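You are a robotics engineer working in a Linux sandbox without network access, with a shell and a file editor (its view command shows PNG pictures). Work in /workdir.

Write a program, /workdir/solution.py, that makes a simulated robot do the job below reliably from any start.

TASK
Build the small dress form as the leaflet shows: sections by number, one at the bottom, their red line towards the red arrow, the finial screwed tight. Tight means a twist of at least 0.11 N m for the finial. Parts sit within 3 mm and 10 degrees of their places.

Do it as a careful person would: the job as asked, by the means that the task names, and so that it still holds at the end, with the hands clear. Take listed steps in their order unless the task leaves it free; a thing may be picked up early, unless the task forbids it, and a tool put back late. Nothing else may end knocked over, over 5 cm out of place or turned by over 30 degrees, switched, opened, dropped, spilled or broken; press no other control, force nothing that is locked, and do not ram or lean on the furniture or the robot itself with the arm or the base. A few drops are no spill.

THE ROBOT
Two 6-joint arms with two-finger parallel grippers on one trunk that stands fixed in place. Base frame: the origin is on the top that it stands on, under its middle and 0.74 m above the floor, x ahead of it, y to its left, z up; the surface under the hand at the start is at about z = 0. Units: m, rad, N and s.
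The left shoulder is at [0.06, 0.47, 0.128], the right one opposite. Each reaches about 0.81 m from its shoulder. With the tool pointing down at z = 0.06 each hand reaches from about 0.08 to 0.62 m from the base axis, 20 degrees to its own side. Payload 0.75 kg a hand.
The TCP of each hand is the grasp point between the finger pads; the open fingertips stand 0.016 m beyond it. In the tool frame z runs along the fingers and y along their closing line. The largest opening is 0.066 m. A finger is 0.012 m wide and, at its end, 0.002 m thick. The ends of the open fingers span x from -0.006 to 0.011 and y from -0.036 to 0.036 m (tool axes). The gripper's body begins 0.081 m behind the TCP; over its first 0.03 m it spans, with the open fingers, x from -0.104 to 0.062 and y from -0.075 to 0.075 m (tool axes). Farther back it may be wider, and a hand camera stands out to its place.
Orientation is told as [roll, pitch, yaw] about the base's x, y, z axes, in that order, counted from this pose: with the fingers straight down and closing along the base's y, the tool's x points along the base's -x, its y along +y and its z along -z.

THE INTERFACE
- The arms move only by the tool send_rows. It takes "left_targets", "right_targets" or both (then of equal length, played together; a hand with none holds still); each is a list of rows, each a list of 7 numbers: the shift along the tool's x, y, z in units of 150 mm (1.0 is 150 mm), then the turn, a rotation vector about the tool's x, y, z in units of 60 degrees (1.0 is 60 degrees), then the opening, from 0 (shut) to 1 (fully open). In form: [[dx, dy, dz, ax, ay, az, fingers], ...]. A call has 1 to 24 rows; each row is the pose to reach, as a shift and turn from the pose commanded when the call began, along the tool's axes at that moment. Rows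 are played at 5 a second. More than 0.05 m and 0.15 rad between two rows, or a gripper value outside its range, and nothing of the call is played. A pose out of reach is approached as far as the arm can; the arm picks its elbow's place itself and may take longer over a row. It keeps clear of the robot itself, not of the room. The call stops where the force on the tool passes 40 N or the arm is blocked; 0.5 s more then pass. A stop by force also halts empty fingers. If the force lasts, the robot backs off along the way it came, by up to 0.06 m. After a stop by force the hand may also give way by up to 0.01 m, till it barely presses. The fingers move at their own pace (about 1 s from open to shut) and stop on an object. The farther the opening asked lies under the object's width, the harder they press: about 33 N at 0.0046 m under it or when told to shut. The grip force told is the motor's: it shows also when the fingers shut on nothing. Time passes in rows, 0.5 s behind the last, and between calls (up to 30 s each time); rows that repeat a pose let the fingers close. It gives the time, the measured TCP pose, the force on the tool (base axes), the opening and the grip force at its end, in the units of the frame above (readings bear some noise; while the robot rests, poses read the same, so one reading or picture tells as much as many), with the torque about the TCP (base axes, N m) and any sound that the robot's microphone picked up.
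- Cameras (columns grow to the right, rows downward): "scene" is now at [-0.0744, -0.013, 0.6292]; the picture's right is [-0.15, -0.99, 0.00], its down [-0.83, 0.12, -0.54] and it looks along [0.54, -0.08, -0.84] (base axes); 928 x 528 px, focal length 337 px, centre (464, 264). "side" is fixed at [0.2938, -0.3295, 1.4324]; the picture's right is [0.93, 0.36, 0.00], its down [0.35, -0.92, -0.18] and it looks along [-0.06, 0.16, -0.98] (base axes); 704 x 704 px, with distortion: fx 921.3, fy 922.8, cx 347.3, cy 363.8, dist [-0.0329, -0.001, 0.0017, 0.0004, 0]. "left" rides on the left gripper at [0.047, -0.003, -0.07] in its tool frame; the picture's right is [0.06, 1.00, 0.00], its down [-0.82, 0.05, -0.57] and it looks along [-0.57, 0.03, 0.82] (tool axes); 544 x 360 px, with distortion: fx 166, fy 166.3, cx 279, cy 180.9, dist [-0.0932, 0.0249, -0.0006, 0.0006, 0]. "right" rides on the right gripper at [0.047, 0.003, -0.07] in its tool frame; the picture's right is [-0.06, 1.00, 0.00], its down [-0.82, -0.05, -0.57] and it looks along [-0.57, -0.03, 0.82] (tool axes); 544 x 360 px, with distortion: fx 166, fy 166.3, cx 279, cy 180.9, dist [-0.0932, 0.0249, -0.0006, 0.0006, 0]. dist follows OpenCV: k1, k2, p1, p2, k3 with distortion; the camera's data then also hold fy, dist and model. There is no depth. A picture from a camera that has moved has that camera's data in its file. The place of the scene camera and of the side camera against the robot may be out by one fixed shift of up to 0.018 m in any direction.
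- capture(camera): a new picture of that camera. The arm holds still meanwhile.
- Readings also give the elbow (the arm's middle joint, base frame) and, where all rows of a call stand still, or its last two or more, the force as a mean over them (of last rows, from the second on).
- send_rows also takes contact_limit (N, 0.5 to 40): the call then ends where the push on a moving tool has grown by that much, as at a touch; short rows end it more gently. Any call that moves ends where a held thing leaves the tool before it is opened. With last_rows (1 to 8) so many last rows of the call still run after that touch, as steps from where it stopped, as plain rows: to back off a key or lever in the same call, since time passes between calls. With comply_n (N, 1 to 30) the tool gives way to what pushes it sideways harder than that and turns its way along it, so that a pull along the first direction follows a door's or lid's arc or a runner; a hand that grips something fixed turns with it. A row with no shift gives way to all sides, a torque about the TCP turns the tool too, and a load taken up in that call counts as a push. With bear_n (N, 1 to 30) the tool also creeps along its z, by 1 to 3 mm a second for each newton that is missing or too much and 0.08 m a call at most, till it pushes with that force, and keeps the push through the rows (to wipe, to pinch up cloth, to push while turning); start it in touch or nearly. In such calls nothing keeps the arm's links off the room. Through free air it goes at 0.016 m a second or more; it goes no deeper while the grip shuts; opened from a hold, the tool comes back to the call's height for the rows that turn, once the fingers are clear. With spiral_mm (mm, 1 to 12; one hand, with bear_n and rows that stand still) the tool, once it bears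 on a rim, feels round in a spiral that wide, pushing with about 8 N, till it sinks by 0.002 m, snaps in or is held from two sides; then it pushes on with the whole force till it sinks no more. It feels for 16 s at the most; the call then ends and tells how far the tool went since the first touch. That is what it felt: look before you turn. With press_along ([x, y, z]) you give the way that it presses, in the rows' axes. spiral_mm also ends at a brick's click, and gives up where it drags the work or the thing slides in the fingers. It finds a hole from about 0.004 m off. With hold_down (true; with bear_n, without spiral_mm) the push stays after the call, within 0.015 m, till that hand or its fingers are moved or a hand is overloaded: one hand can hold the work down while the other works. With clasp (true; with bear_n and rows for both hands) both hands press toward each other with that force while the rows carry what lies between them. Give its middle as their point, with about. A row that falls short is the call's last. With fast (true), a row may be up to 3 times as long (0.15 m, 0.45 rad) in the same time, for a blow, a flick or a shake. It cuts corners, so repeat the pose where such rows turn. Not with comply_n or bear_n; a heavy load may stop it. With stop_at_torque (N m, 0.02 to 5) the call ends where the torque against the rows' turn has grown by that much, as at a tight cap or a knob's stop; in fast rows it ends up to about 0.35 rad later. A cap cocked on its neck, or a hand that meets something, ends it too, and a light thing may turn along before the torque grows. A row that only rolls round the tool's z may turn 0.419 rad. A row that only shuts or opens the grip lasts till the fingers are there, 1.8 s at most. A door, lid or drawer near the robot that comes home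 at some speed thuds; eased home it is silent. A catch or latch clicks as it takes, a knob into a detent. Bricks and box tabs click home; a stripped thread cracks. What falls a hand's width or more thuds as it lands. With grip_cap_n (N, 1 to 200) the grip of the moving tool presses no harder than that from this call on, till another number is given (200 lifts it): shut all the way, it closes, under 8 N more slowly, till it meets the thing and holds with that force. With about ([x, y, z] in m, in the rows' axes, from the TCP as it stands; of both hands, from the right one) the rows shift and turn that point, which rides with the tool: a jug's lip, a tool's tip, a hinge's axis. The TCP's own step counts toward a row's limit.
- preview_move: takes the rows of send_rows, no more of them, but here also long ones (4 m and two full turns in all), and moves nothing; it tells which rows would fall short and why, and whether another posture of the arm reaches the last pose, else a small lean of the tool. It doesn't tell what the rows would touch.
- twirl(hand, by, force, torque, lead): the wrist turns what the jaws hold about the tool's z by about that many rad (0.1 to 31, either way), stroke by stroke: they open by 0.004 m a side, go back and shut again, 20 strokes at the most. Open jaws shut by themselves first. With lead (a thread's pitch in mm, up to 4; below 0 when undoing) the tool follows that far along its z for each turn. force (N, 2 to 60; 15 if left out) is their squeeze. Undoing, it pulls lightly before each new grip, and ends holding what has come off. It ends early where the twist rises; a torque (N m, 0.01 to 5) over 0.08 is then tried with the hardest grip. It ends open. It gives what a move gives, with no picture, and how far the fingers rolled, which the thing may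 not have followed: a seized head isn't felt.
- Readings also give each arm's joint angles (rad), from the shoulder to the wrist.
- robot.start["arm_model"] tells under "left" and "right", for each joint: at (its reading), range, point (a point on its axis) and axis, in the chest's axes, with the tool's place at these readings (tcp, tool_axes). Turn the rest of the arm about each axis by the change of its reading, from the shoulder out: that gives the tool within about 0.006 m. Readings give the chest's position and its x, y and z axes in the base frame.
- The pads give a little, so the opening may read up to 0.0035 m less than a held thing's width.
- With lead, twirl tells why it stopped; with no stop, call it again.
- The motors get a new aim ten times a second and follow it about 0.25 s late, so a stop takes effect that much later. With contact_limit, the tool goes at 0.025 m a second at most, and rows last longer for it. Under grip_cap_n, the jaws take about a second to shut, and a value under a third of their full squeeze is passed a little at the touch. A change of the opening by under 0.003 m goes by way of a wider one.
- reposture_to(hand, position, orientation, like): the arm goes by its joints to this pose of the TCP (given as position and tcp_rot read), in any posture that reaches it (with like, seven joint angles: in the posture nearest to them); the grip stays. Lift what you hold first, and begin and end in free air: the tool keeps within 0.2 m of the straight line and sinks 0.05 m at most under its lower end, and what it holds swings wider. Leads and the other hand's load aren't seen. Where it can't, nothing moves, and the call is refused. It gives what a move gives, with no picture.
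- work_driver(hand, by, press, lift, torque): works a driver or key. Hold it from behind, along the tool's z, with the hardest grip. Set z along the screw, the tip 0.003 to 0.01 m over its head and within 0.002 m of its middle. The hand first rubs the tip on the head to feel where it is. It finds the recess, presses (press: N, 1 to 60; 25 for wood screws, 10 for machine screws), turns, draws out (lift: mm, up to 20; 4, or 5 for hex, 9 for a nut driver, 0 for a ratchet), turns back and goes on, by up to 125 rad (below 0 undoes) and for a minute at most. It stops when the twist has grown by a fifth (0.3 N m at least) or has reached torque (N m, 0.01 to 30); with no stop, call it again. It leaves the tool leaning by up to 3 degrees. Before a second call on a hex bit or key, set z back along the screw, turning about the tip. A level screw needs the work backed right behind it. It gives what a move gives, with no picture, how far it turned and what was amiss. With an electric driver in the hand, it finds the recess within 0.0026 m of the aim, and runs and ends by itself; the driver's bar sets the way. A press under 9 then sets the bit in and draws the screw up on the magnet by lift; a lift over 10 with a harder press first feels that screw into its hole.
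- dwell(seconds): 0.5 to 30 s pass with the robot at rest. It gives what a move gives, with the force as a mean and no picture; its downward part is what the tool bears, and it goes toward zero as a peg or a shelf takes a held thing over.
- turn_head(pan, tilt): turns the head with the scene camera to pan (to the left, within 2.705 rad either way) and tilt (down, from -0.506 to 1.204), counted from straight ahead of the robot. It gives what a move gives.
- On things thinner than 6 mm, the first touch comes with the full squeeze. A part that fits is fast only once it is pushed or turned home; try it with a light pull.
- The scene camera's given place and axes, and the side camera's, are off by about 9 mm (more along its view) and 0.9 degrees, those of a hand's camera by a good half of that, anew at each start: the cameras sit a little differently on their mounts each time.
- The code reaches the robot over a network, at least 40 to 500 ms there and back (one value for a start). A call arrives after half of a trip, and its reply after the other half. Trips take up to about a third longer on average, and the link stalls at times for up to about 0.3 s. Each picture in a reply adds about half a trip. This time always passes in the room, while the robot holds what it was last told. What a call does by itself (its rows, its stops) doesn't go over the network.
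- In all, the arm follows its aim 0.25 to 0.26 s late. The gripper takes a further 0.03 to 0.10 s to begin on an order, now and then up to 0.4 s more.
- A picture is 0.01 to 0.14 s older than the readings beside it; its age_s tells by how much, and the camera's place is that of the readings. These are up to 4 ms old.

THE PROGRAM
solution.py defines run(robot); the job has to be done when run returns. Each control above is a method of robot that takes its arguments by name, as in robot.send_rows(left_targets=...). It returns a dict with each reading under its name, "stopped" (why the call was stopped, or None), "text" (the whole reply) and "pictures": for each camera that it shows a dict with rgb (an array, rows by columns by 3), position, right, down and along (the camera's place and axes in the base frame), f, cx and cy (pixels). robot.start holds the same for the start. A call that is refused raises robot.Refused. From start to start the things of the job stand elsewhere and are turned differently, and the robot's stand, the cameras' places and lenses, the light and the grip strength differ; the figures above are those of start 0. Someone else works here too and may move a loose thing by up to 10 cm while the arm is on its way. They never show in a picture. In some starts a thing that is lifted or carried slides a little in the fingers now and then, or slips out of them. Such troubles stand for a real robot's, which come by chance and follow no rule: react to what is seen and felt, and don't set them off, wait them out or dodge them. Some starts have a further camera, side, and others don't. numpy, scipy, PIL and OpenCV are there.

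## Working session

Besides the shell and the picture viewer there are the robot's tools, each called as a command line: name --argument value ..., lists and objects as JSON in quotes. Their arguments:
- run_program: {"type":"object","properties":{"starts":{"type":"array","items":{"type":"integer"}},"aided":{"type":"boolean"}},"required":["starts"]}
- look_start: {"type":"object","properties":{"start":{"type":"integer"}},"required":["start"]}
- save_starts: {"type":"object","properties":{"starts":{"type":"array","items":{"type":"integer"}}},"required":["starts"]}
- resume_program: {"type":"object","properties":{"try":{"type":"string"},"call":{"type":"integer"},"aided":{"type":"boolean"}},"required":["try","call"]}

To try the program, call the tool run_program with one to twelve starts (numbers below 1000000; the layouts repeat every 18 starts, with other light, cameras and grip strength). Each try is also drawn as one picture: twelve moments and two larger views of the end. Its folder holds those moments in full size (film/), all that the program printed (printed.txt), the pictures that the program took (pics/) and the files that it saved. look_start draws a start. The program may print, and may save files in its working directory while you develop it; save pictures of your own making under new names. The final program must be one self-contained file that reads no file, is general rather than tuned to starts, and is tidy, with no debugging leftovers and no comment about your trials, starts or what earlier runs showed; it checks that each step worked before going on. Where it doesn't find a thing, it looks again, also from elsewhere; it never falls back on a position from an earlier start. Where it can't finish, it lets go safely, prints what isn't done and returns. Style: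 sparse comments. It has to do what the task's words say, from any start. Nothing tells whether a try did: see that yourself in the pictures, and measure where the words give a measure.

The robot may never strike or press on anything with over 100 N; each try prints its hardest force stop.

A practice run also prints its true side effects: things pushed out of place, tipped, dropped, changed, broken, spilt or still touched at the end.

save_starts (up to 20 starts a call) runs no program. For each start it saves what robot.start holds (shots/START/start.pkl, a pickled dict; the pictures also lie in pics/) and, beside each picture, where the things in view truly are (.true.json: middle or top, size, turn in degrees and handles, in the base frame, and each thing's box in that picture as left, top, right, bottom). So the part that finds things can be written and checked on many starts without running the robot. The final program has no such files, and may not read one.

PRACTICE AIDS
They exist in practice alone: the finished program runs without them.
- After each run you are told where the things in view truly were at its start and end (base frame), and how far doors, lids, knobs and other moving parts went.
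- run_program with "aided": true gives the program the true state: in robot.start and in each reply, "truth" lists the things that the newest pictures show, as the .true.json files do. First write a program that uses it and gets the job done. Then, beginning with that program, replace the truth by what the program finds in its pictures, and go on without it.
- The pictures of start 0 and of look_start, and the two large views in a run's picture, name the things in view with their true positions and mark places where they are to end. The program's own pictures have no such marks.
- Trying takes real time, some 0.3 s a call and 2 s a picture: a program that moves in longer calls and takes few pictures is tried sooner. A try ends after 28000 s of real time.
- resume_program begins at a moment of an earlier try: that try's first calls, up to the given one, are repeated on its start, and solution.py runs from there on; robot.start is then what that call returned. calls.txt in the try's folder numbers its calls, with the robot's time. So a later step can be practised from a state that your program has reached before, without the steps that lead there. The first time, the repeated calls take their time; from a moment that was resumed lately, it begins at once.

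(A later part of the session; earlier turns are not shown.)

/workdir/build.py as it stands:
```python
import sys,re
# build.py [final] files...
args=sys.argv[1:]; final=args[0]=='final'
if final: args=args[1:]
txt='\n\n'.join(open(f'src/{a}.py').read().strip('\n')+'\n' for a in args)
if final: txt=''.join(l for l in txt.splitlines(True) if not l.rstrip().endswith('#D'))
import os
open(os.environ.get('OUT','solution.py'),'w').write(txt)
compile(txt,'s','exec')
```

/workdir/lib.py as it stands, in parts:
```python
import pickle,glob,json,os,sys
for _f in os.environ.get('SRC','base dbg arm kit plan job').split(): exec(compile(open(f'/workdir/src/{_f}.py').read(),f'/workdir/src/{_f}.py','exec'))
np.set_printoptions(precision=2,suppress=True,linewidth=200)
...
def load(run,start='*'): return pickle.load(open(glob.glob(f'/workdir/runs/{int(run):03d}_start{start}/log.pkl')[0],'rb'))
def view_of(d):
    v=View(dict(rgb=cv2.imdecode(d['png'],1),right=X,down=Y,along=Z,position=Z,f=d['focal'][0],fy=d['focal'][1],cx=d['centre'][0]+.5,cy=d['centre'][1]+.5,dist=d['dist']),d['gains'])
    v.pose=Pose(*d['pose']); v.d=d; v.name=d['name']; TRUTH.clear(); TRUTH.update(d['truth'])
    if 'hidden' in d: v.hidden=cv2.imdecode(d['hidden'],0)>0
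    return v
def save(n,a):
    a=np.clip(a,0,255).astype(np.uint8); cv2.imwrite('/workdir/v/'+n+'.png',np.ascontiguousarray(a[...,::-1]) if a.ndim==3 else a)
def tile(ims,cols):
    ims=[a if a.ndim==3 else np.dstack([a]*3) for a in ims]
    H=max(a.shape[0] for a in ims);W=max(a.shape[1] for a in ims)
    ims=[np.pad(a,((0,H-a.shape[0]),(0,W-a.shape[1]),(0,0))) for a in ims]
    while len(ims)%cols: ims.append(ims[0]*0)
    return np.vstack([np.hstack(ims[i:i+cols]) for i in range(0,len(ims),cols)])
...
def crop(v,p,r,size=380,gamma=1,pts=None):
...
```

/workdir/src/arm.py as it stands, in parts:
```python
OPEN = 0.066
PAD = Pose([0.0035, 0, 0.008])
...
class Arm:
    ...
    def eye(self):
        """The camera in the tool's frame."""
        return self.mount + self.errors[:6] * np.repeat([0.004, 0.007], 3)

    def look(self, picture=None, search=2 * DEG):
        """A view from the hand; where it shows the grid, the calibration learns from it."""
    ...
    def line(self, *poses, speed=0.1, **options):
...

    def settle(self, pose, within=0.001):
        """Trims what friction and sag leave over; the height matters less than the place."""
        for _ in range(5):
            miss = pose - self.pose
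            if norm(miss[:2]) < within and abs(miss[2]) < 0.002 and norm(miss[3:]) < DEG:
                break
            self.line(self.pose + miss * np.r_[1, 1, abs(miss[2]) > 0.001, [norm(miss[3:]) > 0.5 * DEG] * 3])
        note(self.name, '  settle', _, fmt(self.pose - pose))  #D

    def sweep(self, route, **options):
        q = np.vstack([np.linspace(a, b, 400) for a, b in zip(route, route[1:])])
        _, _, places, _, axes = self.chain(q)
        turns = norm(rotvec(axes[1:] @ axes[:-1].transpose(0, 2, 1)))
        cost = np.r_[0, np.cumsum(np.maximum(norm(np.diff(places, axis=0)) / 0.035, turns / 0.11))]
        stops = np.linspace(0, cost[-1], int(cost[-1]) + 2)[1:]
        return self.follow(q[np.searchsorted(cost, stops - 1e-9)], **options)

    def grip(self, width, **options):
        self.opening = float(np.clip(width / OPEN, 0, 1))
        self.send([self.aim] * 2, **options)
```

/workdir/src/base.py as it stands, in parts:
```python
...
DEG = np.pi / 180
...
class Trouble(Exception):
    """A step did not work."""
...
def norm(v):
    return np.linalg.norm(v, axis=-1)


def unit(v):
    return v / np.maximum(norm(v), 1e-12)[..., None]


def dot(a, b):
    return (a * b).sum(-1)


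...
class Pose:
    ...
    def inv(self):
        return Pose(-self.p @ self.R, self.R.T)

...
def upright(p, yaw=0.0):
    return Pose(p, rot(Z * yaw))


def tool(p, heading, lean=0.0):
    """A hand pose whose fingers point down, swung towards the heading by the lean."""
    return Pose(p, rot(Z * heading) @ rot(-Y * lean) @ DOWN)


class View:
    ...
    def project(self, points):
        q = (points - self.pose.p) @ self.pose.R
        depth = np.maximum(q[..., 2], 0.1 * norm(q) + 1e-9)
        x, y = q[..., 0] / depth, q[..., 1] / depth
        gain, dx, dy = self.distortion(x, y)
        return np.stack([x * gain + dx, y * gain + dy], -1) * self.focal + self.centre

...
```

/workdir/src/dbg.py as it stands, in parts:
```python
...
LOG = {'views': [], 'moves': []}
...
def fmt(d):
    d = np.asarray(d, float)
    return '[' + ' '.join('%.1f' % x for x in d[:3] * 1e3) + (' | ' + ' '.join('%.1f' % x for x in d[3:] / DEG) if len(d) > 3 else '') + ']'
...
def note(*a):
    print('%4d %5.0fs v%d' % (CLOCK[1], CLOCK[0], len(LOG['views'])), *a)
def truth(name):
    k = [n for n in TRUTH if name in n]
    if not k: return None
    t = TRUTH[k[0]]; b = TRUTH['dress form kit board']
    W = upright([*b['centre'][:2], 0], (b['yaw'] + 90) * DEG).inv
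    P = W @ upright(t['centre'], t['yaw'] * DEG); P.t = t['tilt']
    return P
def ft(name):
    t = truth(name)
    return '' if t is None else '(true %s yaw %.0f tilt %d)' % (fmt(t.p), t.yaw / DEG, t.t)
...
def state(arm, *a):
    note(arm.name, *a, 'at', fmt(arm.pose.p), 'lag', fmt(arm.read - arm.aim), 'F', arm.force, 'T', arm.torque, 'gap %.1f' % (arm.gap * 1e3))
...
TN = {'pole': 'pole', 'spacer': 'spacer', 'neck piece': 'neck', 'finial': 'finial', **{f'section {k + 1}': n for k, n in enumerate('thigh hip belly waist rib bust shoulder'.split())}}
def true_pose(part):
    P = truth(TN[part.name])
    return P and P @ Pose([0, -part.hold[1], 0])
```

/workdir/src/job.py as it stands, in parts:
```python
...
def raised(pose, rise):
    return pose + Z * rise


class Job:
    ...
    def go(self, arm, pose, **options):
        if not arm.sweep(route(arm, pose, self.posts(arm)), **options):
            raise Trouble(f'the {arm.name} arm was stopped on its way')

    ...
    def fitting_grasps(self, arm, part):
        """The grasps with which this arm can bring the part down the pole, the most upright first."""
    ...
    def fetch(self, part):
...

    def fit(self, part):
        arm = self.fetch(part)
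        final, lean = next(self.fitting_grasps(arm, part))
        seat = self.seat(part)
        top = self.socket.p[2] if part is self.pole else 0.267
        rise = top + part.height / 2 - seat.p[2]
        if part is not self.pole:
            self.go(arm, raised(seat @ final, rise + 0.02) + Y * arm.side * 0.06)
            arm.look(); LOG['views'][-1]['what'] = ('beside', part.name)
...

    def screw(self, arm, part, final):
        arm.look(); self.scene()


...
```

View /workdir/v/a.png

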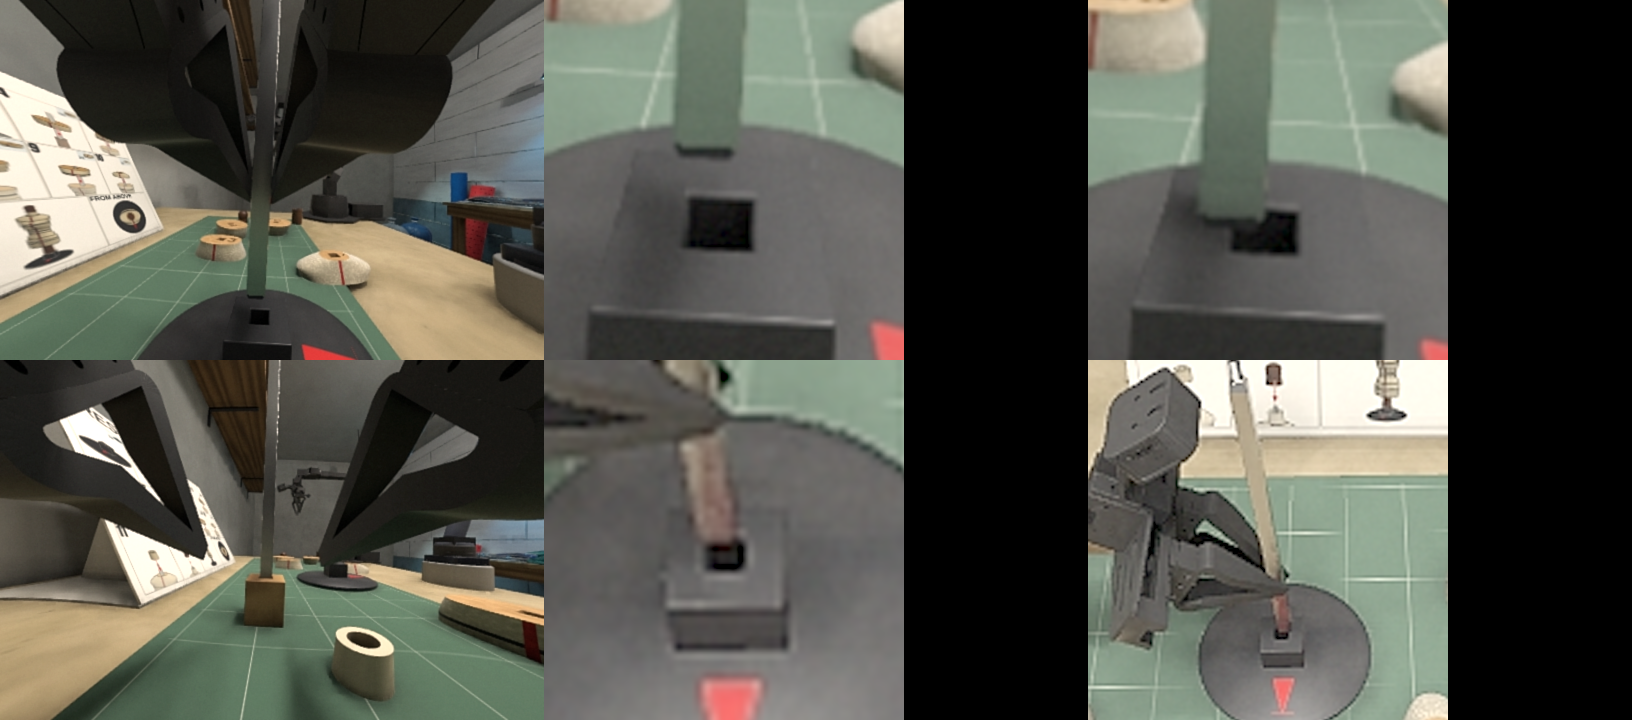

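```bash
cd /workdir && cat > src/see.py <<'E'
def sample(image, pixels):
    pixels = np.asarray(pixels, np.float32)
    flat = pixels.reshape(-1, pixels.shape[-2], 2)
    values = cv2.remap(image, flat, None, cv2.INTER_CUBIC, borderMode=cv2.BORDER_REPLICATE)
    return values.reshape(pixels.shape[:-1] + image.shape[2:])


def contrast(a, b):
    """From 0 to 1, how much two colours differ."""
    change = np.log(np.maximum(a, 0) + 40) - np.log(np.maximum(b, 0) + 40)
    size = norm(2.5 * change - 1.5 * change.mean(-1, keepdims=True))
    return size / (size + 0.3)


def fit_edges(sights, pose, spread):
    """Moves a model till its edges lie on those of the pictures; gives the pose and how well it fits.

    A sight is a view and a function that gives the model's edge points and tangents for a place of the eye.
    """
    random = np.random.default_rng(0)
    first, spread = pose, np.array(spread, float)
    for scope in (1.0, 0.3):
        tables, slopes, weights = [], [], []
        for view, outline in sights:
            points, tangents = outline(pose.inv(view.pose.p))
            pixels = view.project(pose(points))
            across = unit(view.project(pose(points + 1e-4 * tangents)) - pixels)[:, ::-1] * [1, -1]
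            slopes.append(np.array([100 * dot(view.project((pose + step / 100)(points)) - pixels, across)
                                    for step in np.diag(spread)]))
            colours = sample(view.rgb, pixels[:, None] + across[:, None] * np.arange(-204, 205)[:, None] / 5)
            tables.append(contrast(colours[:, 8:], colours[:, :-8]))
        table, slope = np.vstack(tables), 5 * np.hstack(slopes)
        moved = (pose - first) / np.maximum(spread, 1e-9)
        middle, cover = np.zeros(6), np.eye(6) * scope ** 2
        for _ in range(22):
            steps = random.multivariate_normal(middle, cover, 400)
            fits = table[np.arange(len(table)), np.clip(steps @ slope + 200.5, 0, 400).astype(int)].mean(1)
            best = steps[np.argsort(0.002 * norm(steps + moved) ** 2 - fits)[:30]]
            middle, cover = best.mean(0), 0.3 * cover + 0.7 * (best - middle).T @ (best - middle) / len(best)
        pose = pose + middle * spread
    return pose, fits.max()


def pole_edges(low, high, end=False):
    """The outline of a stretch of the pole; heights count from its lower end, which is the origin."""
    def outline(eye):
        corners = [np.array([x, y, 0]) for x in (-0.005, 0.005) for y in (-0.005, 0.005)]
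        corners.sort(key=lambda c: np.cross(eye, c)[2] / dot(eye[:2] - c[:2], eye[:2]))
        points = [c + Z * z for c in (corners[0], corners[-1]) for z in np.linspace(low, high, 40)]
        tangents = [Z] * len(points)
        if end:
            face = np.round(unit(eye * [1, 1, 0]) * 0.7072)
            points += [0.005 * face + np.cross(Z, face) * k + 0.0015 * Z for k in np.linspace(-0.004, 0.004, 12)]
            tangents += [np.cross(Z, face)] * 12
        return np.array(points), np.array(tangents)
    return outline
E
sed -i "s/arm kit plan job'/arm kit see plan job'/" lib.py; cat > t5.py <<'E'
from lib import *
ims=[]
for r,a,b in((12,17,18),(12,21,22),(7,22,23)):
    L=load(r)
    v,s=view_of(L['views'][a]),view_of(L['views'][b])
    h=0.058 if r==12 else 0.073
    P0=Pose(*v.d['tcp'])@(tool(Z*h,0,56*DEG)@PAD.inv).inv
    sights=[(v,pole_edges(.003,.045,True)),(s,pole_edges(.003,.045)),(s,pole_edges(.08,.23))]
    for d in ([0,0,0],[.002,.002,.003],[-.002,-.003,-.004]):
        t=time.time();P,q=fit_edges(sights,P0+np.array(d),[.002,.003,.004,.01,.01,0]);print(fmt(P0-upright([0,0,0],-90*DEG)),fmt(P-upright([0,0,0],-90*DEG)),round(q,2),fmt(P(Z*.1235)),ft('pole'),round(time.time()-t,2))
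    for (w,o),rad in zip(sights,(50,22,50)):
        pts=P(o(P.inv(w.pose.p))[0]);ims.append(crop(w,pts.mean(0)-Z*.01,rad,330,.6,pts))
save('a',tile(ims,3))
E
python3 t5.py
```

```text
[-49.4 0.7 55.6 | -0.4 -0.8 -0.2] [-49.4 0.5 56.0 | -1.0 -1.2 -0.2] 0.61 [-51.9 2.7 179.5] (true [-52.0 3.0 178.0] yaw -90 tilt 2) 0.06
[-49.4 0.7 55.6 | -0.4 -0.8 -0.2] [-49.3 0.8 56.2 | -0.9 -1.2 -0.2] 0.61 [-51.9 2.7 179.7] (true [-52.0 3.0 178.0] yaw -90 tilt 2) 0.06
[-49.4 0.7 55.6 | -0.4 -0.8 -0.2] [-49.3 0.7 49.8 | -1.0 -1.0 -0.2] 0.58 [-51.5 2.8 173.3] (true [-52.0 3.0 178.0] yaw -90 tilt 2) 0.07
[-44.8 -1.9 44.0 | -1.4 -1.3 0.4] [-44.9 -2.7 44.0 | -1.7 -1.2 0.4] 0.61 [-47.6 1.1 167.4] (true [-49.0 1.0 166.0] yaw -89 tilt 2) 0.06
[-44.8 -1.9 44.0 | -1.4 -1.3 0.4] [-44.9 -2.9 43.8 | -1.7 -1.4 0.4] 0.61 [-47.8 0.7 167.2] (true [-49.0 1.0 166.0] yaw -89 tilt 2) 0.05
[-44.8 -1.9 44.0 | -1.4 -1.3 0.4] [-44.8 -3.0 38.5 | -1.8 -1.4 0.4] 0.59 [-47.7 0.8 161.9] (true [-49.0 1.0 166.0] yaw -89 tilt 2) 0.05
[-49.2 0.5 47.5 | 0.0 0.1 0.0] [-48.9 2.8 48.9 | -0.3 0.1 0.0] 0.59 [-48.6 3.5 172.4] (true [-50.0 3.0 171.0] yaw -90 tilt 0) 0.05
[-49.2 0.5 47.5 | 0.0 0.1 0.0] [-48.7 2.8 48.9 | -0.3 0.0 0.0] 0.59 [-48.7 3.4 172.4] (true [-50.0 3.0 171.0] yaw -90 tilt 0) 0.05
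[-49.2 0.5 47.5 | 0.0 0.1 0.0] [-48.8 2.5 43.7 | -0.3 0.0 0.0] 0.57 [-48.7 3.2 167.2] (true [-50.0 3.0 171.0] yaw -90 tilt 0) 0.05
```

View /workdir/v/a.png

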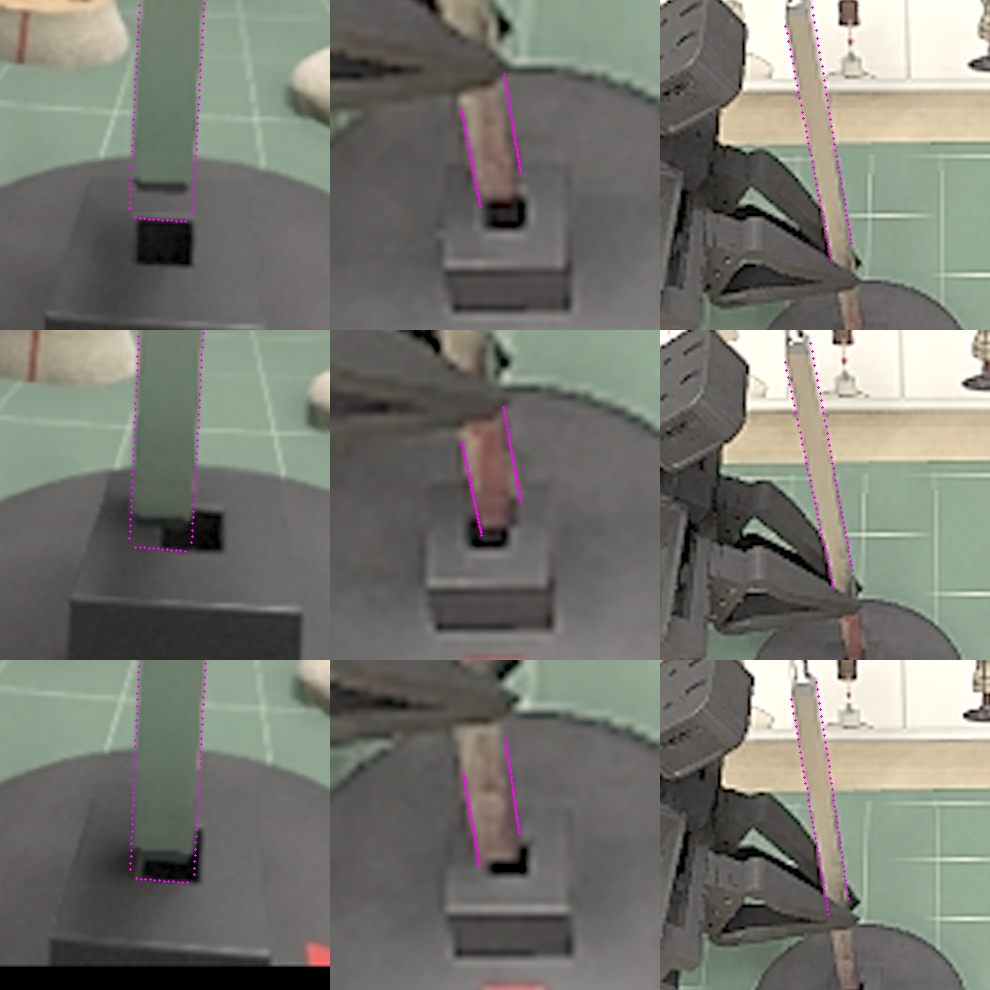

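```bash
cd /workdir && python3 - <<'E'
s=open('/workdir/src/arm.py').read()
i=s.index("    def settle(");j=s.index("    def sweep(")
s=s[:i]+'''    def settle(self, pose, within=0.001, frame=Pose()):
        """Trims what friction and sag leave over, till a frame of the hand is at the pose."""
        for _ in range(6):
            miss = pose - self.pose @ frame
            if norm(miss[:2]) < within and abs(miss[2]) < 0.0015 and norm(miss[3:]) < 0.7 * DEG:
                break
            worth = np.r_[1, 1, abs(miss[2]) > 0.001, [norm(miss[3:]) > 0.5 * DEG] * 3]
            if not self.line((self.pose @ frame + miss * worth) @ frame.inv):
                break
        note(self.name, '  settle', _, fmt(self.pose @ frame - pose))  #D

'''+s[j:]
open('/workdir/src/arm.py','w').write(s)
s=open('/workdir/src/job.py').read()
i=s.index("    def fit(self");j=s.index("    def screw(")
s=s[:i]+'''    def plant(self):
        part = self.pole
        arm = self.fetch(part)
        end = arm.in_hand @ Pose(-Z * part.height / 2)
        self.go(arm, raised(self.socket, 0.035) @ end.inv, rest=0)
        arm.line(raised(self.socket, 0.02) @ end.inv)
        for attempt in range(4):
            own, scene = arm.look(), self.scene()
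            sights = [(own, pole_edges(0.003, 0.045, True)), (scene, pole_edges(0.003, 0.045)), (scene, pole_edges(0.08, 0.23))]
            seen, quality = fit_edges(sights, arm.pose @ end, [0.002, 0.003, 0.003, 0.005, 0.02, 0])
            note('pole end', fmt(seen - self.socket), 'moved', fmt(seen - arm.pose @ end), quality, ft('pole'))
            end = arm.pose.inv @ seen
            arm.line(raised(self.socket, 0.005) @ end.inv, speed=0.03)
            arm.settle(raised(self.socket, 0.003), 0.0005, end)
            arm.line(raised(self.socket, -0.008) @ end.inv, speed=0.015)
            state(arm, 'probe', fmt(arm.pose @ end - self.socket))
            if (arm.pose @ end - self.socket)[2] < -0.004:
                break
            arm.line(raised(self.socket, 0.02) @ end.inv)
        for z in (-0.016, -0.022, -0.026, -0.030):
            arm.line(raised(self.socket, z) @ end.inv, speed=0.015)
            state(arm, 'push', fmt(arm.pose @ end - self.socket))
        arm.line(raised(arm.pose, 0.003))
        state(arm, 'ease', fmt(arm.pose @ end - self.socket))
        self.leave(arm, part)

    def leave(self, arm, part):
        arm.grip(OPEN)
        state(arm, 'opened')
        arm.load, part.pose = None, self.seat(part)
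        self.built.append(part)
        arm.line(arm.pose + (Y * arm.side * 0.075 + Z * 0.02), speed=0.08)
        arm.look(); LOG['views'][-1]['what'] = ('placed', part.name)
        note('PLACED', part.name, ft(TN[part.name]), fmt(true_pose(part) - part.pose), 'pole', ft('pole'))

    def fit(self, part):
        if part is self.pole:
            return self.plant()
        arm = self.fetch(part)
        final, lean = next(self.fitting_grasps(arm, part))
        seat = self.seat(part)
        rise = 0.267 + part.height / 2 - seat.p[2]
        self.go(arm, raised(seat @ final, rise + 0.02) + Y * arm.side * 0.06)
        arm.look(); LOG['views'][-1]['what'] = ('beside', part.name)
        self.scene(); LOG['views'][-1]['what'] = ('beside', part.name)
        arm.line(raised(seat @ final, rise + 0.015), raised(seat @ final, rise + 0.007), speed=0.06)
        for k in range(3):
            arm.look(); LOG['views'][-1]['what'] = ('above', part.name)
            if k == 0:
                self.scene(); LOG['views'][-1]['what'] = ('above', part.name)
            P = true_pose(part)
            note('in hand', fmt(P - arm.pose @ final.inv), ft(TN[part.name]), 'pole', ft('pole'), 'gap', arm.gap)
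            tip = seat.p + (truth('pole').p - seat.p) * 2
            miss = (tip - P.p) * [1, 1, 0]
            if norm(miss) < 0.0015:
                break
            arm.settle(arm.pose + miss, 0.0007)
        at = arm.pose
        if part is self.parts[-1]:
            return self.screw(arm, part, final)
        arm.line(raised(at, -0.02), speed=0.02)
        state(arm, 'probe', fmt(arm.pose - raised(at, -0.02)))
        if arm.pose.p[2] > at.p[2] - 0.014:
            arm.look(); self.scene()
            raise Trouble('blocked')
        end = seat @ final
        end.p[:2] = at.p[:2]
        arm.line(raised(end, min(0.015, arm.pose.p[2] - end.p[2])), speed=0.05, rest=0)
        state(arm, 'low', fmt(arm.pose - end))
        arm.line(raised(end, -0.003), speed=0.02)
        state(arm, 'seated', fmt(arm.pose - seat @ final))
        self.leave(arm, part)

'''+s[j:]
open('/workdir/src/job.py','w').write(s)
E
python3 build.py base dbg arm kit see plan job x0
```

```text
(no output)
```

run_program --starts '[8]' --aided true

```text
start 8: the program ran to its end; ended at 754 s after 393 calls; force stops 0; side effects: df finial is still touched; picture: runs/013_start8/film.png
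truly, at the start (base frame, m): wooden spacer middle [0.201, -0.324, 0.029], turned 134.0 degrees; thigh section middle [0.355, -0.205, 0.02], turned 125.0 degrees; hip section middle [0.214, 0.233, 0.02], turned 115.0 degrees; belly section middle [0.349, -0.107, 0.02], turned 173.0 degrees; waist section middle [0.411, 0.461, 0.02], turned -82.0 degrees; rib section middle [0.257, -0.234, 0.02], turned -105.0 degrees; bust section middle [0.206, 0.386, 0.02], turned -168.0 degrees; shoulder section middle [0.197, -0.064, 0.02], turned -176.0 degrees; neck piece middle [0.352, 0.269, 0.018], turned -51.0 degrees; square pole middle [0.402, 0.21, 0.133], turned -90.0 degrees; finial middle [0.349, -0.311, 0.025], turned 42.0 degrees; form foot middle [0.282, 0.05, 0.026], turned -90.0 degrees; dress form kit board middle [0.332, 0.05, 0.022], turned -90.0 degrees
truly, at the end (base frame, m): wooden spacer middle [0.201, -0.324, 0.029], turned 134.0 degrees; thigh section middle [0.284, 0.049, 0.054], turned -90.0 degrees; hip section middle [0.283, 0.05, 0.076], turned -90.0 degrees; belly section middle [0.282, 0.049, 0.098], turned -90.0 degrees; waist section middle [0.279, 0.049, 0.12], turned -90.0 degrees; rib section middle [0.276, 0.048, 0.142], turned -92.0 degrees; bust section middle [0.277, 0.048, 0.164], turned -90.0 degrees; shoulder section middle [0.28, 0.048, 0.186], turned -90.0 degrees; neck piece middle [0.28, 0.047, 0.206], turned -43.0 degrees; square pole middle [0.281, 0.048, 0.143], turned -90.0 degrees; finial middle [0.28, 0.046, 0.29], turned 49.0 degrees; form foot middle [0.282, 0.05, 0.026], turned -90.0 degrees; dress form kit board middle [0.332, 0.05, 0.022], turned -90.0 degrees; dress form leaflet middle [0.62, -0.019, 0.133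], turned -91.0 degrees
st [0.4 0.5 -0.2 | -0.1 0.0 0.1]
 358   695s v92 in hand [-0.7 -0.6 -1.3 | -0.1 0.4 36.4] (true [-51.0 0.0 283.0] yaw -54 tilt 3) pole (true [-51.0 -2.0 143.0] yaw -90 tilt 1) gap 0.025
 364   706s v92 left   settle 5 [-1.0 0.6 2.3 | 0.3 0.2 -0.0]
 365   706s v92 left look [1.8 2.1 -0.3 | -0.4 0.2 0.0] rest [0.3 0.5 0.1 | -0.1 0.0 0.1]
 365   706s v93 in hand [-0.6 -1.3 -0.9 | -0.3 0.1 36.4] (true [-53.0 -4.0 286.0] yaw -54 tilt 2) pole (true [-51.0 -2.0 143.0] yaw -90 tilt 1) gap 0.025
 366   709s v93 left probe [0.1 -0.6 -4.3 | 0.2 0.1 0.4] at [-52.3 -3.3 274.4] lag [2.1 -1.7 -8.3 | 1.2 0.0 0.3] F [  8.1 -13.3   6.6] T [0.28 0.12 0.  ] gap 25.0
 367   710s v93 left low [-0.4 -0.6 14.6 | 0.4 0.2 -0.1] at [-52.8 -3.3 272.3] lag [0.9 -2.7 -8.6 | 1.6 0.2 0.2] F [  7.2 -13.1   6.3] T [ 0.3   0.06 -0.02] gap 25.0
 368   712s v93 left seated [-2.8 -2.7 -2.3 | -0.4 -0.1 0.0] at [-52.8 -2.6 255.4] lag [0.6 -2.4 -8.0 | 1.2 0.2 0.1] F [  6.6 -11.5   4.6] T [ 0.33  0.06 -0.03] gap 25.0
 369   714s v93 left opened at [-52.4 -2.4 255.6] lag [1.1 -2.2 -7.8 | 1.2 0.0 0.2] F [ 3.4 -5.4 -0.4] T [-0.2  -0.09  0.01] gap 65.6
 371   716s v93 left look [1.9 1.4 -0.2 | -0.2 0.3 -0.1] rest [0.4 0.3 -0.1 | -0.0 0.0 -0.0]
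 371   716s v94 PLACED neck piece (true [-52.0 -3.0 206.0] yaw -43 tilt 0) [-2.0 -3.0 -40.0 | 0.0 0.0 47.0] pole (true [-51.0 -2.0 143.0] yaw -90 tilt 1)
 371   716s v94 plan finial [17.0 -361.0 25.0] yaw 42.0 tilt 0.0 right lean 30 spot None 0.0s
 374   725s v94 right look [-0.2 0.5 0.1 | -0.1 0.0 -0.0] rest [-0.1 0.4 0.1 | -0.1 0.0 -0.0]
 380   736s v95 right   settle 5 [0.1 0.4 0.3 | -0.1 -0.2 -0.3]
 381   738s v95 right gripped at [16.5 -361.2 36.0] lag [0.2 2.7 1.3 | 1.4 0.1 0.1] F [6.  1.8 0.5] T [-0.12 -0.09  0.03] gap 25.5
 384   744s v95 right look [1.5 0.3 -1.3 | 0.2 0.1 0.0] rest [0.4 0.6 -0.7 | 0.1 -0.0 -0.0]
 387   748s v97 right look [1.4 -0.5 -0.9 | 0.2 0.2 0.1] rest [0.2 0.2 -0.6 | 0.1 0.0 0.0]
 388   748s v99 in hand [-1.1 -0.7 -0.7 | 0.0 0.5 139.6] (true [-49.0 -1.0 289.0] yaw 49 tilt 1) pole (true [-51.0 -2.0 143.0] yaw -90 tilt 1) gap 0.0255
 390   752s v99 right   settle 2 [-0.2 -0.3 -0.0 | 0.2 -0.2 -0.0]
 391   752s v99 right look [0.3 -0.9 -1.4 | 0.2 0.0 -0.0] rest [0.2 0.1 -0.7 | 0.0 0.0 -0.1]
 391   752s v100 in hand [-0.9 -0.2 0.5 | -0.4 0.4 139.7] (true [-52.0 -4.0 290.0] yaw 49 tilt 0) pole (true [-51.0 -2.0 143.0] yaw -90 tilt 1) gap 0.0255
 392   752s v100 right look [1.0 -1.2 -1.1 | 0.3 0.1 0.0] rest [0.2 -0.0 -0.5 | 0.0 0.0 -0.0]
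```

```bash
cd /workdir; grep -v " look " runs/013_start8/printed.txt | cut -c1-190 | head -40
```

```text
  32    68s v16 plan pole [70.0 160.0 132.5] yaw -90.0 tilt 0.0 left lean 56 spot None 0.0s
  36    78s v17 left   settle 1 [-0.2 -0.2 -0.2 | 0.2 -0.2 0.1]
  37    80s v17 left gripped at [70.0 164.2 74.4] lag [-2.2 -1.4 1.3 | -0.1 0.1 -0.2] F [-6.3  1.8  1. ] T [-0.03 -0.01  0.08] gap 9.2
  42    85s v19 pole end [0.3 1.5 26.5 | -0.8 -1.0 -0.2] moved [0.3 1.9 0.4 | -0.2 -0.5 -0.0] 0.6280606 (true [-53.0 3.0 192.0] yaw -90 tilt 2)
  49    98s v19 left   settle 5 [0.3 0.8 -0.2 | 0.3 0.0 -0.1]
  50   100s v19 left probe [2.9 -3.4 0.6 | -0.9 -0.3 0.2] at [-47.2 0.2 108.5] lag [3.2 -2.3 9.7 | -0.7 -0.4 0.1] F [0.  1.8 9.4] T [ 0.07  0.14 -0.29] gap 9.1
  53   102s v21 pole end [-4.6 2.7 7.5 | 1.2 0.2 -0.4] moved [0.2 -1.8 0.1 | 0.1 -0.3 0.0] 0.6077922 (true [-55.0 0.0 173.0] yaw -90 tilt 1)
  60   115s v21 left   settle 5 [-1.0 1.6 -1.0 | 0.7 0.2 -0.1]
  61   117s v21 left probe [2.4 -3.0 0.7 | -0.8 -0.7 0.2] at [-48.0 2.2 108.4] lag [1.8 -1.4 4.5 | -0.0 -0.4 -0.1] F [ 0.2 -0.2  5.2] T [ 0.    0.07 -0.21] gap 9.1
  64   118s v23 pole end [-2.2 1.2 11.6 | 0.6 0.7 0.1] moved [-0.1 0.1 0.1 | -0.0 0.1 -0.0] 0.61881346 (true [-51.0 0.0 178.0] yaw -90 tilt 1)
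  71   131s v23 left   settle 5 [0.6 0.2 -0.6 | 0.3 -0.1 0.1]
  72   133s v23 left probe [2.2 -4.6 1.2 | -1.1 -0.4 0.2] at [-48.0 1.0 108.9] lag [2.9 -2.9 10.9 | -1.0 -0.5 0.2] F [-2.   3.1  9.9] T [ 0.09 -0.13  0.15] gap 9.1
  75   135s v25 pole end [-1.8 3.7 2.7 | 1.6 0.5 -0.3] moved [0.1 -0.9 -0.5 | -0.3 -0.0 -0.0] 0.60329735 (true [-51.0 0.0 170.0] yaw -90 tilt 2)
  82   148s v25 left   settle 5 [-1.2 0.4 -1.2 | 0.0 0.0 0.2]
  83   150s v25 left probe [0.6 -0.7 -5.5 | 0.2 -0.3 0.0] at [-49.6 4.0 102.7] lag [1.0 -1.2 2.5 | 0.3 -0.6 -0.1] F [-2.   1.5  1.9] T [ 0.08 -0.2   0.23] gap 9.1
  84   152s v25 left push [0.7 -0.6 -15.4 | -0.2 -0.4 0.0] at [-49.6 4.5 92.8] lag [1.0 -1.8 3.0 | 0.0 -0.9 -0.2] F [-0.5  0.4  4.2] T [ 0.11 -0.16  0.11] gap 9.1
  85   154s v25 left push [0.6 -0.5 -20.0 | -0.3 -0.2 -0.1] at [-49.4 4.8 88.3] lag [1.3 -2.1 5.0 | -0.3 -1.0 -0.4] F [ 1.4 -2.7  3.4] T [ 0.04 -0.18  0.09] gap 9.1
  86   156s v25 left push [0.5 -0.4 -23.6 | -0.3 0.4 0.5] at [-48.9 4.8 84.7] lag [2.2 -2.1 7.7 | -0.8 -0.4 0.1] F [1.4 0.4 6.4] T [ 0.01  0.11 -0.2 ] gap 9.1
  87   158s v25 left push [1.2 -2.3 -23.6 | -0.7 0.0 0.5] at [-48.6 3.4 84.6] lag [3.0 -4.0 13.8 | -1.5 -0.3 0.5] F [-2.9  5.4 14.2] T [ 0.18 -0.01  0.03] gap 9.2
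  88   160s v25 left ease [0.6 -1.6 -23.8 | -0.3 -0.4 -0.1] at [-49.6 3.6 84.5] lag [0.0 -1.4 3.1 | -0.3 0.0 -0.2] F [ 0.9 -0.8  2.2] T [-0.3   0.24 -0.22] gap 9.1
  89   162s v25 left opened at [-49.5 4.4 82.8] lag [0.2 -0.5 1.4 | 0.3 -0.3 -0.3] F [0.4 0.3 1. ] T [-0.13  0.2  -0.16] gap 66.0
  91   164s v26 PLACED pole (true [-50.0 0.0 143.0] yaw -90 tilt 0) [-0.0 0.0 -0.5 | 0.0 0.0 0.0] pole (true [-50.0 0.0 143.0] yaw -90 tilt 0)
  91   164s v26 plan spacer [-131.0 -374.0 29.0] yaw 134.0 tilt 0.0 right lean 56 spot None 0.0s
  95   176s v27    >> send_rows {} right hand out of reach, approached as far as the arm can: row 1 (row 1: the arm would meet the robot's body; short by 0.004 m and 0.0 rad)
  96   177s v27    >> send_rows {} right hand out of reach, approached as far as the arm can: row 1 (row 1: the arm would meet the robot's body; short by 0.016 m and 0.0 rad)
  96   177s v27 right   settle 0 [0.4 -0.7 43.8 | -0.1 -0.2 -0.0]
  97   179s v27 right gripped at [-131.7 -379.7 81.3] lag [-1.4 -0.4 -0.9 | -0.1 -0.0 -0.1] F [ 2.  -0.3  1.3] T [-0.14  0.01  0.  ] gap 0.0
 104   189s v31 in hand [-81.5 -373.5 -267.3 | -0.1 0.4 -135.7] (true [-131.0 -374.0 29.0] yaw 134 tilt 0) pole (true [-50.0 0.0 143.0] yaw -90 tilt 0) gap 0.0
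 107   203s v31 right   settle 2 [-86.1 -194.0 -83.7 | -0.6 0.6 0.2]
 108   203s v32 in hand [-75.3 -552.3 -184.3 | -0.6 -0.9 -135.7] (true [-131.0 -374.0 29.0] yaw 134 tilt 0) pole (true [-50.0 0.0 143.0] yaw -90 tilt 0) gap 0.0
 109   209s v32 right   settle 0 [-117.7 -339.2 -46.1 | 1.9 -1.0 0.2]
 110   209s v33 in hand [-38.4 -587.0 -137.7 | -0.3 1.9 -136.0] (true [-131.0 -374.0 29.0] yaw 134 tilt 0) pole (true [-50.0 0.0 143.0] yaw -90 tilt 0) gap 0.0
 111   212s v33    >> send_rows {} right hand out of reach, approached as far as the arm can: row 9 (row 9: the arm is stretched; short by 0.004 m and 0.0 rad)
 111   212s v33 right   settle 0 [-91.4 -364.0 -34.7 | -0.6 0.2 -0.4]
 112   215s v33 right probe [-0.2 -0.1 -21.1 | -1.5 0.5 0.0] at [-103.2 218.0 100.1] lag [-0.1 0.1 -24.3 | -1.7 0.6 0.0] F [ 8.  25.  -1.3] T [-0.25 -0.04  0.05] gap 0.0
 113   216s v33 right low [-0.5 -0.1 11.7 | -0.2 -0.1 -0.3] at [-103.5 217.9 84.1] lag [0.0 0.0 0.0 | 0.0 0.0 0.0] F [ 9.2 27.6 -3. ] T [-0.22 -0.02  0.09] gap 0.0
 114   218s v33 right seated [-54.9 223.7 7.2 | 0.7 -0.1 0.2] at [-104.9 219.0 79.5] lag [-2.4 1.8 16.2 | 1.1 -0.2 0.2] F [ 6.1 14.5 -0.3] T [-0.28 -0.07  0.11] gap 0.0
 115   220s v33 right opened at [-103.5 217.9 74.7] lag [-1.1 0.6 11.3 | 0.9 -0.4 0.1] F [ 2.8  7.2 -1.8] T [-0.08  0.12  0.05] gap 65.6
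 117   223s v34 PLACED spacer (true [-131.0 -374.0 29.0] yaw 134 tilt 0) [-81.0 -374.0 -34.0 | -0.0 -0.0 -136.0] pole (true [-50.0 0.0 143.0] yaw -90 tilt 0)
 117   223s v34 plan section 1 [24.6 -253.9 20.0] yaw 125.0 tilt 0.0 right lean 0 spot [-90.0 -180.0 20.0] yaw -150.0 tilt 0.0 0.5s
```

```bash
cd /workdir && grep -v " look " runs/013_start8/printed.txt | sed -n '41,200p' | grep -v "opened\| low \|plan" | sed 's/ T \[.*\] gap/ gap/; s/lag \[[^]]*\]//; s/ at \[[^]]*\]//; s/(true//g; s/yaw -90//g' | cut -c1-4,16-150 | head -70
```

```text
 117 route shortfall 0.012439335104606371 0.003748250489299279 0.03300000000000003
 127 right   settle 5 [-0.4 0.4 -0.4 | 0.1 0.3 -0.4]
 128 right gripped  F [3.8 4.2 0. ] gap 54.0
 131 right set down [-1.4 0.4 -0.0 | -0.1 0.2 0.3]  F [-1.2  0.4  6.9] gap 54.0
 141 right   settle 4 [-0.4 0.4 -0.5 | 0.4 -0.1 0.1]
 142 right gripped  F [0.5 5.1 0.3] gap 54.6
 149 in hand [-0.0 0.8 -0.6 | -0.3 0.7 -0.8]  [-49.0 2.0 288.0] yaw -91 tilt 1) pole  [-50.0 0.0 143.0]  tilt 0) gap 0.0546
 155 right   settle 5 [-0.3 -1.3 -2.6 | -0.8 0.4 -0.3]
 156 in hand [-0.8 0.1 -0.1 | 0.4 0.4 -0.4]  [-49.0 -2.0 286.0] yaw -91 tilt 1) pole  [-50.0 0.0 143.0]  tilt 0) gap 0.0546
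 160 right   settle 4 [0.3 0.1 -0.4 | -0.3 0.2 -0.2]
 161 in hand [0.0 -0.1 0.5 | 0.6 0.2 -0.3]  [-47.0 0.0 286.0] yaw -91 tilt 1) pole  [-50.0 0.0 143.0]  tilt 0) gap 0.0546
 162 right probe [-1.0 0.6 3.5 | 0.6 -0.0 0.5]  F [0.6 1.7 5.3] gap 54.6
 164 right seated [0.2 2.1 -1.8 | 0.1 0.3 0.3]  F [ 0.1 -1.9  5.1] gap 54.6
 167 PLACED section 1  [-48.0 0.0 54.0]  tilt 0) [0.1 -0.0 -40.0 | 0.0 0.0 0.0] pole  [-50.0 0.0 143.0]  tilt 0)
 172 left   settle 1 [-0.3 0.1 -0.8 | 0.2 -0.1 -0.0]
 173 left gripped  F [ 1.1 -2.5  5.8] gap 55.5
 177 left set down [1.0 -1.3 1.9 | -0.3 -0.2 -0.1]  F [0.  0.3 4.6] gap 55.5
 184 left   settle 1 [0.2 -0.4 0.4 | 0.0 -0.3 0.3]
 185 left gripped  F [-0.1 -1.   2.8] gap 55.3
 192 in hand [-0.0 1.7 -0.8 | -0.0 0.0 0.5]  [-47.0 2.0 285.0] yaw -89 tilt 0) pole  [-50.0 0.0 143.0]  tilt 0) gap 0.0553
 195 left   settle 3 [-0.1 0.3 -0.1 | -0.0 -0.2 -0.1]
 196 in hand [-0.0 1.3 -0.1 | 0.1 0.3 0.5]  [-48.0 0.0 286.0] yaw -89 tilt 0) pole  [-50.0 0.0 143.0]  tilt 0) gap 0.0553
 197 left probe [-2.6 0.3 2.9 | -0.3 -0.0 -0.3]  F [1.6 0.5 4.5] gap 55.3
 199 left seated [-0.0 -1.0 -4.4 | 0.0 -0.0 0.2]  F [1.  0.  3.6] gap 55.3
 202 PLACED section 2  [-48.0 0.0 76.0] yaw -89 tilt 0) [0.1 -0.0 -40.0 | 0.0 0.0 1.0] pole  [-50.0 0.0 143.0]  tilt 0)
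 212 right   settle 5 [-0.3 0.1 2.8 | 0.3 -0.2 -0.1]
 213 right gripped  F [-7.1 -9.3 -0.1] gap 46.2
 216 right set down [-0.1 1.1 6.8 | 0.9 -0.7 0.5]  F [1.5 1.8 4.8] gap 46.2
 225 right   settle 4 [-0.3 0.7 -1.0 | -0.1 0.3 0.3]
 226 right gripped  F [ 0.5  0.4 -0.6] gap 48.0
 233 in hand [-0.2 -0.4 -0.9 | -1.1 0.8 0.2]  [-50.0 0.0 296.0]  tilt 1) pole  [-50.0 0.0 143.0]  tilt 0) gap 0.048
 234 right probe [-1.3 -0.0 -3.3 | -0.2 0.1 -0.1]  F [3.3 2.6 5. ] gap 48.0
 236 right seated [-2.6 1.0 -4.6 | -0.1 0.4 0.5]  F [0.  0.  3.5] gap 48.0
 239 PLACED section 3  [-51.0 0.0 98.0]  tilt 0) [-1.1 -0.0 -40.0 | 0.0 0.0 0.0] pole  [-53.0 0.0 143.0]  tilt 2)
 244 left   settle 1 [0.4 0.5 -0.3 | 0.1 -0.2 0.1]
 245 left gripped  F [-4.2 -1.3  2.6] gap 41.7
 252 in hand [-1.1 0.4 1.2 | 0.3 0.2 0.3]  [-55.0 0.0 290.0]  tilt 0) pole  [-53.0 0.0 143.0]  tilt 2) gap 0.0417
 257 left   settle 5 [-0.1 -0.5 0.8 | 0.2 -0.2 0.0]
 258 in hand [-1.3 -0.3 1.2 | 0.1 0.5 0.3]  [-58.0 -1.0 291.0]  tilt 0) pole  [-53.0 0.0 143.0]  tilt 2) gap 0.0417
 259 left probe [-0.4 -0.8 -2.1 | 0.2 0.2 0.3]  F [  7.1 -11.7   5.2] gap 41.7
 261 left seated [-4.0 -0.4 -3.4 | -0.2 -0.1 0.0]  F [ 2.2 -1.1  4.1] gap 41.7
 264 PLACED section 4  [-54.0 -1.0 120.0]  tilt 0) [-2.6 -1.0 -40.0 | 0.0 0.0 0.0] pole  [-53.0 0.0 143.0]  tilt 2)
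 269 right   settle 1 [-0.2 0.5 0.3 | 0.3 -0.2 0.4]
 270 right gripped  F [-2.1  1.1  2.5] gap 54.0
 277 in hand [-1.9 -1.3 4.2 | -0.2 0.4 1.3]  [-57.0 -1.0 295.0] yaw -89 tilt 4) pole  [-53.0 0.0 143.0]  tilt 2) gap 0.0521
 280 right   settle 3 [-0.1 -0.2 1.0 | -0.4 0.1 0.2]
 281 in hand [-2.1 -1.9 5.0 | 0.2 0.3 2.0]  [-61.0 -1.0 297.0] yaw -88 tilt 4) pole  [-53.0 0.0 143.0]  tilt 2) gap 0.0521
 282 right probe [1.6 2.9 -7.6 | -0.8 0.4 -0.2]  F [10.6 20.2  8.2] gap 52.1
 284 right seated [-0.8 0.1 -3.0 | 0.7 -0.8 -0.1]  F [ 4.6  3.  13.8] gap 52.1
 285    >> send_rows {} right hand out of reach, approached as far as the arm can: row 1 (row 1: the arm can't take that pose from this pos
 287 PLACED section 5  [-56.0 -2.0 142.0] yaw -93 tilt 0) [-1.4 -2.2 -40.0 | 0.0 0.0 -3.0] pole  [-51.0 -2.0 143.0]  tilt 1)
 293 left   settle 1 [-0.5 0.5 -0.0 | -0.4 0.3 -0.3]
 294 left gripped  F [2.5 0.1 7.8] gap 56.8
 301 in hand [-0.4 -0.3 1.1 | 0.3 0.5 0.1]  [-55.0 0.0 289.0]  tilt 1) pole  [-51.0 -2.0 143.0]  tilt 1) gap 0.0568
 304 left   settle 3 [-0.1 0.0 -0.0 | 0.4 -0.0 -0.1]
 305 in hand [-1.1 0.4 1.0 | -0.2 0.5 0.1]  [-57.0 -3.0 289.0]  tilt 1) pole  [-51.0 -2.0 143.0]  tilt 1) gap 0.0568
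 306 left probe [0.9 -2.9 -3.1 | 0.3 0.5 0.1]  F [  7.4 -11.9   4.9] gap 56.8
 308 left seated [-1.9 -2.8 -2.8 | -0.4 0.1 0.2]  F [  6.5 -10.5   3.6] gap 56.8
 311 PLACED section 6  [-55.0 -2.0 164.0]  tilt 0) [-0.9 -2.0 -40.0 | 0.0 0.0 0.0] pole  [-51.0 -2.0 143.0]  tilt 1)
 317 right   settle 2 [0.1 0.1 -0.7 | -0.0 0.4 -0.3]
 318 right gripped  F [ 0.2  5.7 -0.9] gap 47.0
 325 in hand [-1.3 0.6 1.2 | -0.3 0.4 0.6]  [-53.0 2.0 291.0] yaw -89 tilt 1) pole  [-51.0 -2.0 143.0]  tilt 1) gap 0.0469
 331 right   settle 5 [-1.2 -0.0 0.2 | 0.1 -0.2 -0.1]
 332 in hand [-1.9 0.7 1.1 | -0.4 0.6 0.7]  [-54.0 -4.0 291.0] yaw -89 tilt 1) pole  [-51.0 -2.0 143.0]  tilt 1) gap 0.0469
 338 right   settle 5 [-0.4 -0.4 1.6 | 0.1 0.1 -0.0]
 339 in hand [-1.8 1.1 1.3 | -0.5 0.6 0.7]  [-53.0 -4.0 293.0] yaw -89 tilt 1) pole  [-51.0 -2.0 143.0]  tilt 1) gap 0.0467
 340 right probe [0.0 1.9 -0.6 | -0.2 0.1 -0.1]  F [10.  18.   9.1] gap 46.7
 342 right seated [-1.5 -6.2 -3.4 | -0.2 0.2 -0.1]  F [ 8.  17.2  5.6] gap 46.7
 345 PLACED section 7  [-52.0 -2.0 186.0]  tilt 0) [-1.5 -2.0 -40.0 | 0.0 0.0 0.0] pole  [-51.0 -2.0 143.0]  tilt 1)
 350 left   settle 1 [0.3 0.3 -0.9 | -0.1 -0.0 0.1]
```

```bash
cd /workdir && cat > t5.py <<'E'
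from lib import *
L=load(13);M=L['moves']
np.set_printoptions(precision=0)
for a,b in zip(M,M[1:]):
    if 43<=b['call']<=49 or 54<=b['call']<=60:
        print(b['call'],'dq aim',(b['qa']-a['qa'])*1e3,'dq',(b['q']-a['q'])*1e3,'lag',(b['qa']-b['q'])*1e3,fmt(Pose(*b['read'])-Pose(*a['read'])))
E
python3 t5.py
```

```text
43 dq aim [ -3.  52.   7. -62.  -7.  66.] dq [  1.  55.   7. -72.  -8.  75.] lag [-0.  3.  5. -1. -1. -1.] [2.0 -2.4 -21.6 | 0.5 1.1 0.4]
44 dq aim [ -6. -13.   6. -10.  -6.   8.] dq [-3.  0.  1.  1. -3.  3.] lag [ -3. -11.   9. -11.  -4.   4.] [-0.9 -0.1 -0.9 | 0.1 -0.2 -0.2]
45 dq aim [-4. -2.  3. -3. -5.  1.] dq [-5. -0.  3.  0. -6. -2.] lag [ -2. -13.   9. -15.  -3.   7.] [-1.7 -0.1 -1.4 | 0.2 0.0 0.0]
46 dq aim [  0.  -2. -12.  13.  -1. -14.] dq [ -0.  -1.  -2.  21.  -1. -25.] lag [ -2. -14.  -1. -23.  -3.  18.] [-0.1 0.9 -0.9 | 0.6 0.3 0.1]
47 dq aim [  6.  13.  -1. -25.  14.  32.] dq [  2.  -0.  -1. -42.   3.  45.] lag [ 2. -0. -1. -6.  7.  5.] [1.9 -2.6 4.3 | -1.5 -0.5 0.0]
48 dq aim [  2.   1.   0.  25.   6. -21.] dq [  0.  -1.   1.  34.   7. -31.] lag [  3.   2.  -2. -14.   6.  15.] [-2.4 2.3 -2.3 | 0.9 0.5 -0.5]
49 dq aim [ 1.  4. -6.  4.  0. -3.] dq [ 3.  3. -4.  2.  2.  2.] lag [  1.   3.  -4. -12.   4.  10.] [1.7 -0.2 0.0 | -0.0 -0.1 -0.0]
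54 dq aim [  9.  27.  12. -68.  -0.  71.] dq [  9.   2.   3. -72.  -1.  79.] lag [  3.   7.   4. -10.   4.   2.] [5.4 -2.4 4.4 | -2.2 -1.0 0.4]
55 dq aim [-4. 17.  3. -2.  1. -0.] dq [ -1.  18.   1.   7.   0. -15.] lag [  0.   7.   6. -20.   5.  17.] [-1.3 0.8 -9.3 | 1.1 1.1 0.2]
56 dq aim [-2. -0. -9.  0. -7. -5.] dq [ -1.   3.   0. -11.  -2.  13.] lag [-1.  4. -3. -8. -0. -1.] [0.2 -0.9 -0.5 | -0.2 -0.2 -0.0]
57 dq aim [ -2. -17.  10.   8.  -2.  -6.] dq [ -2.   0.  -0.   9.  -2. -14.] lag [ -0. -14.   7.  -9.  -0.   7.] [-0.8 0.1 -0.9 | 0.3 0.2 0.1]
58 dq aim [  5.  -4.   2. -11.  10.  19.] dq [ 0. -0.  0. -0.  1.  7.] lag [  4. -18.   8. -20.   8.  19.] [-0.1 0.1 0.1 | -0.1 -0.3 -0.3]
59 dq aim [ -0.  -4. -11.  15.  -0. -17.] dq [ 3. -1.  1. -1.  4.  2.] lag [  1. -21.  -4.  -3.   4.  -0.] [0.3 0.6 0.5 | -0.1 0.1 -0.0]
60 dq aim [ -4.  -3.  -3.   8.  -6. -10.] dq [ -1.  -4.  -2.  21.   1. -21.] lag [ -1. -20.  -5. -16.  -3.  10.] [-0.7 0.7 0.5 | 0.4 0.1 -0.1]
```

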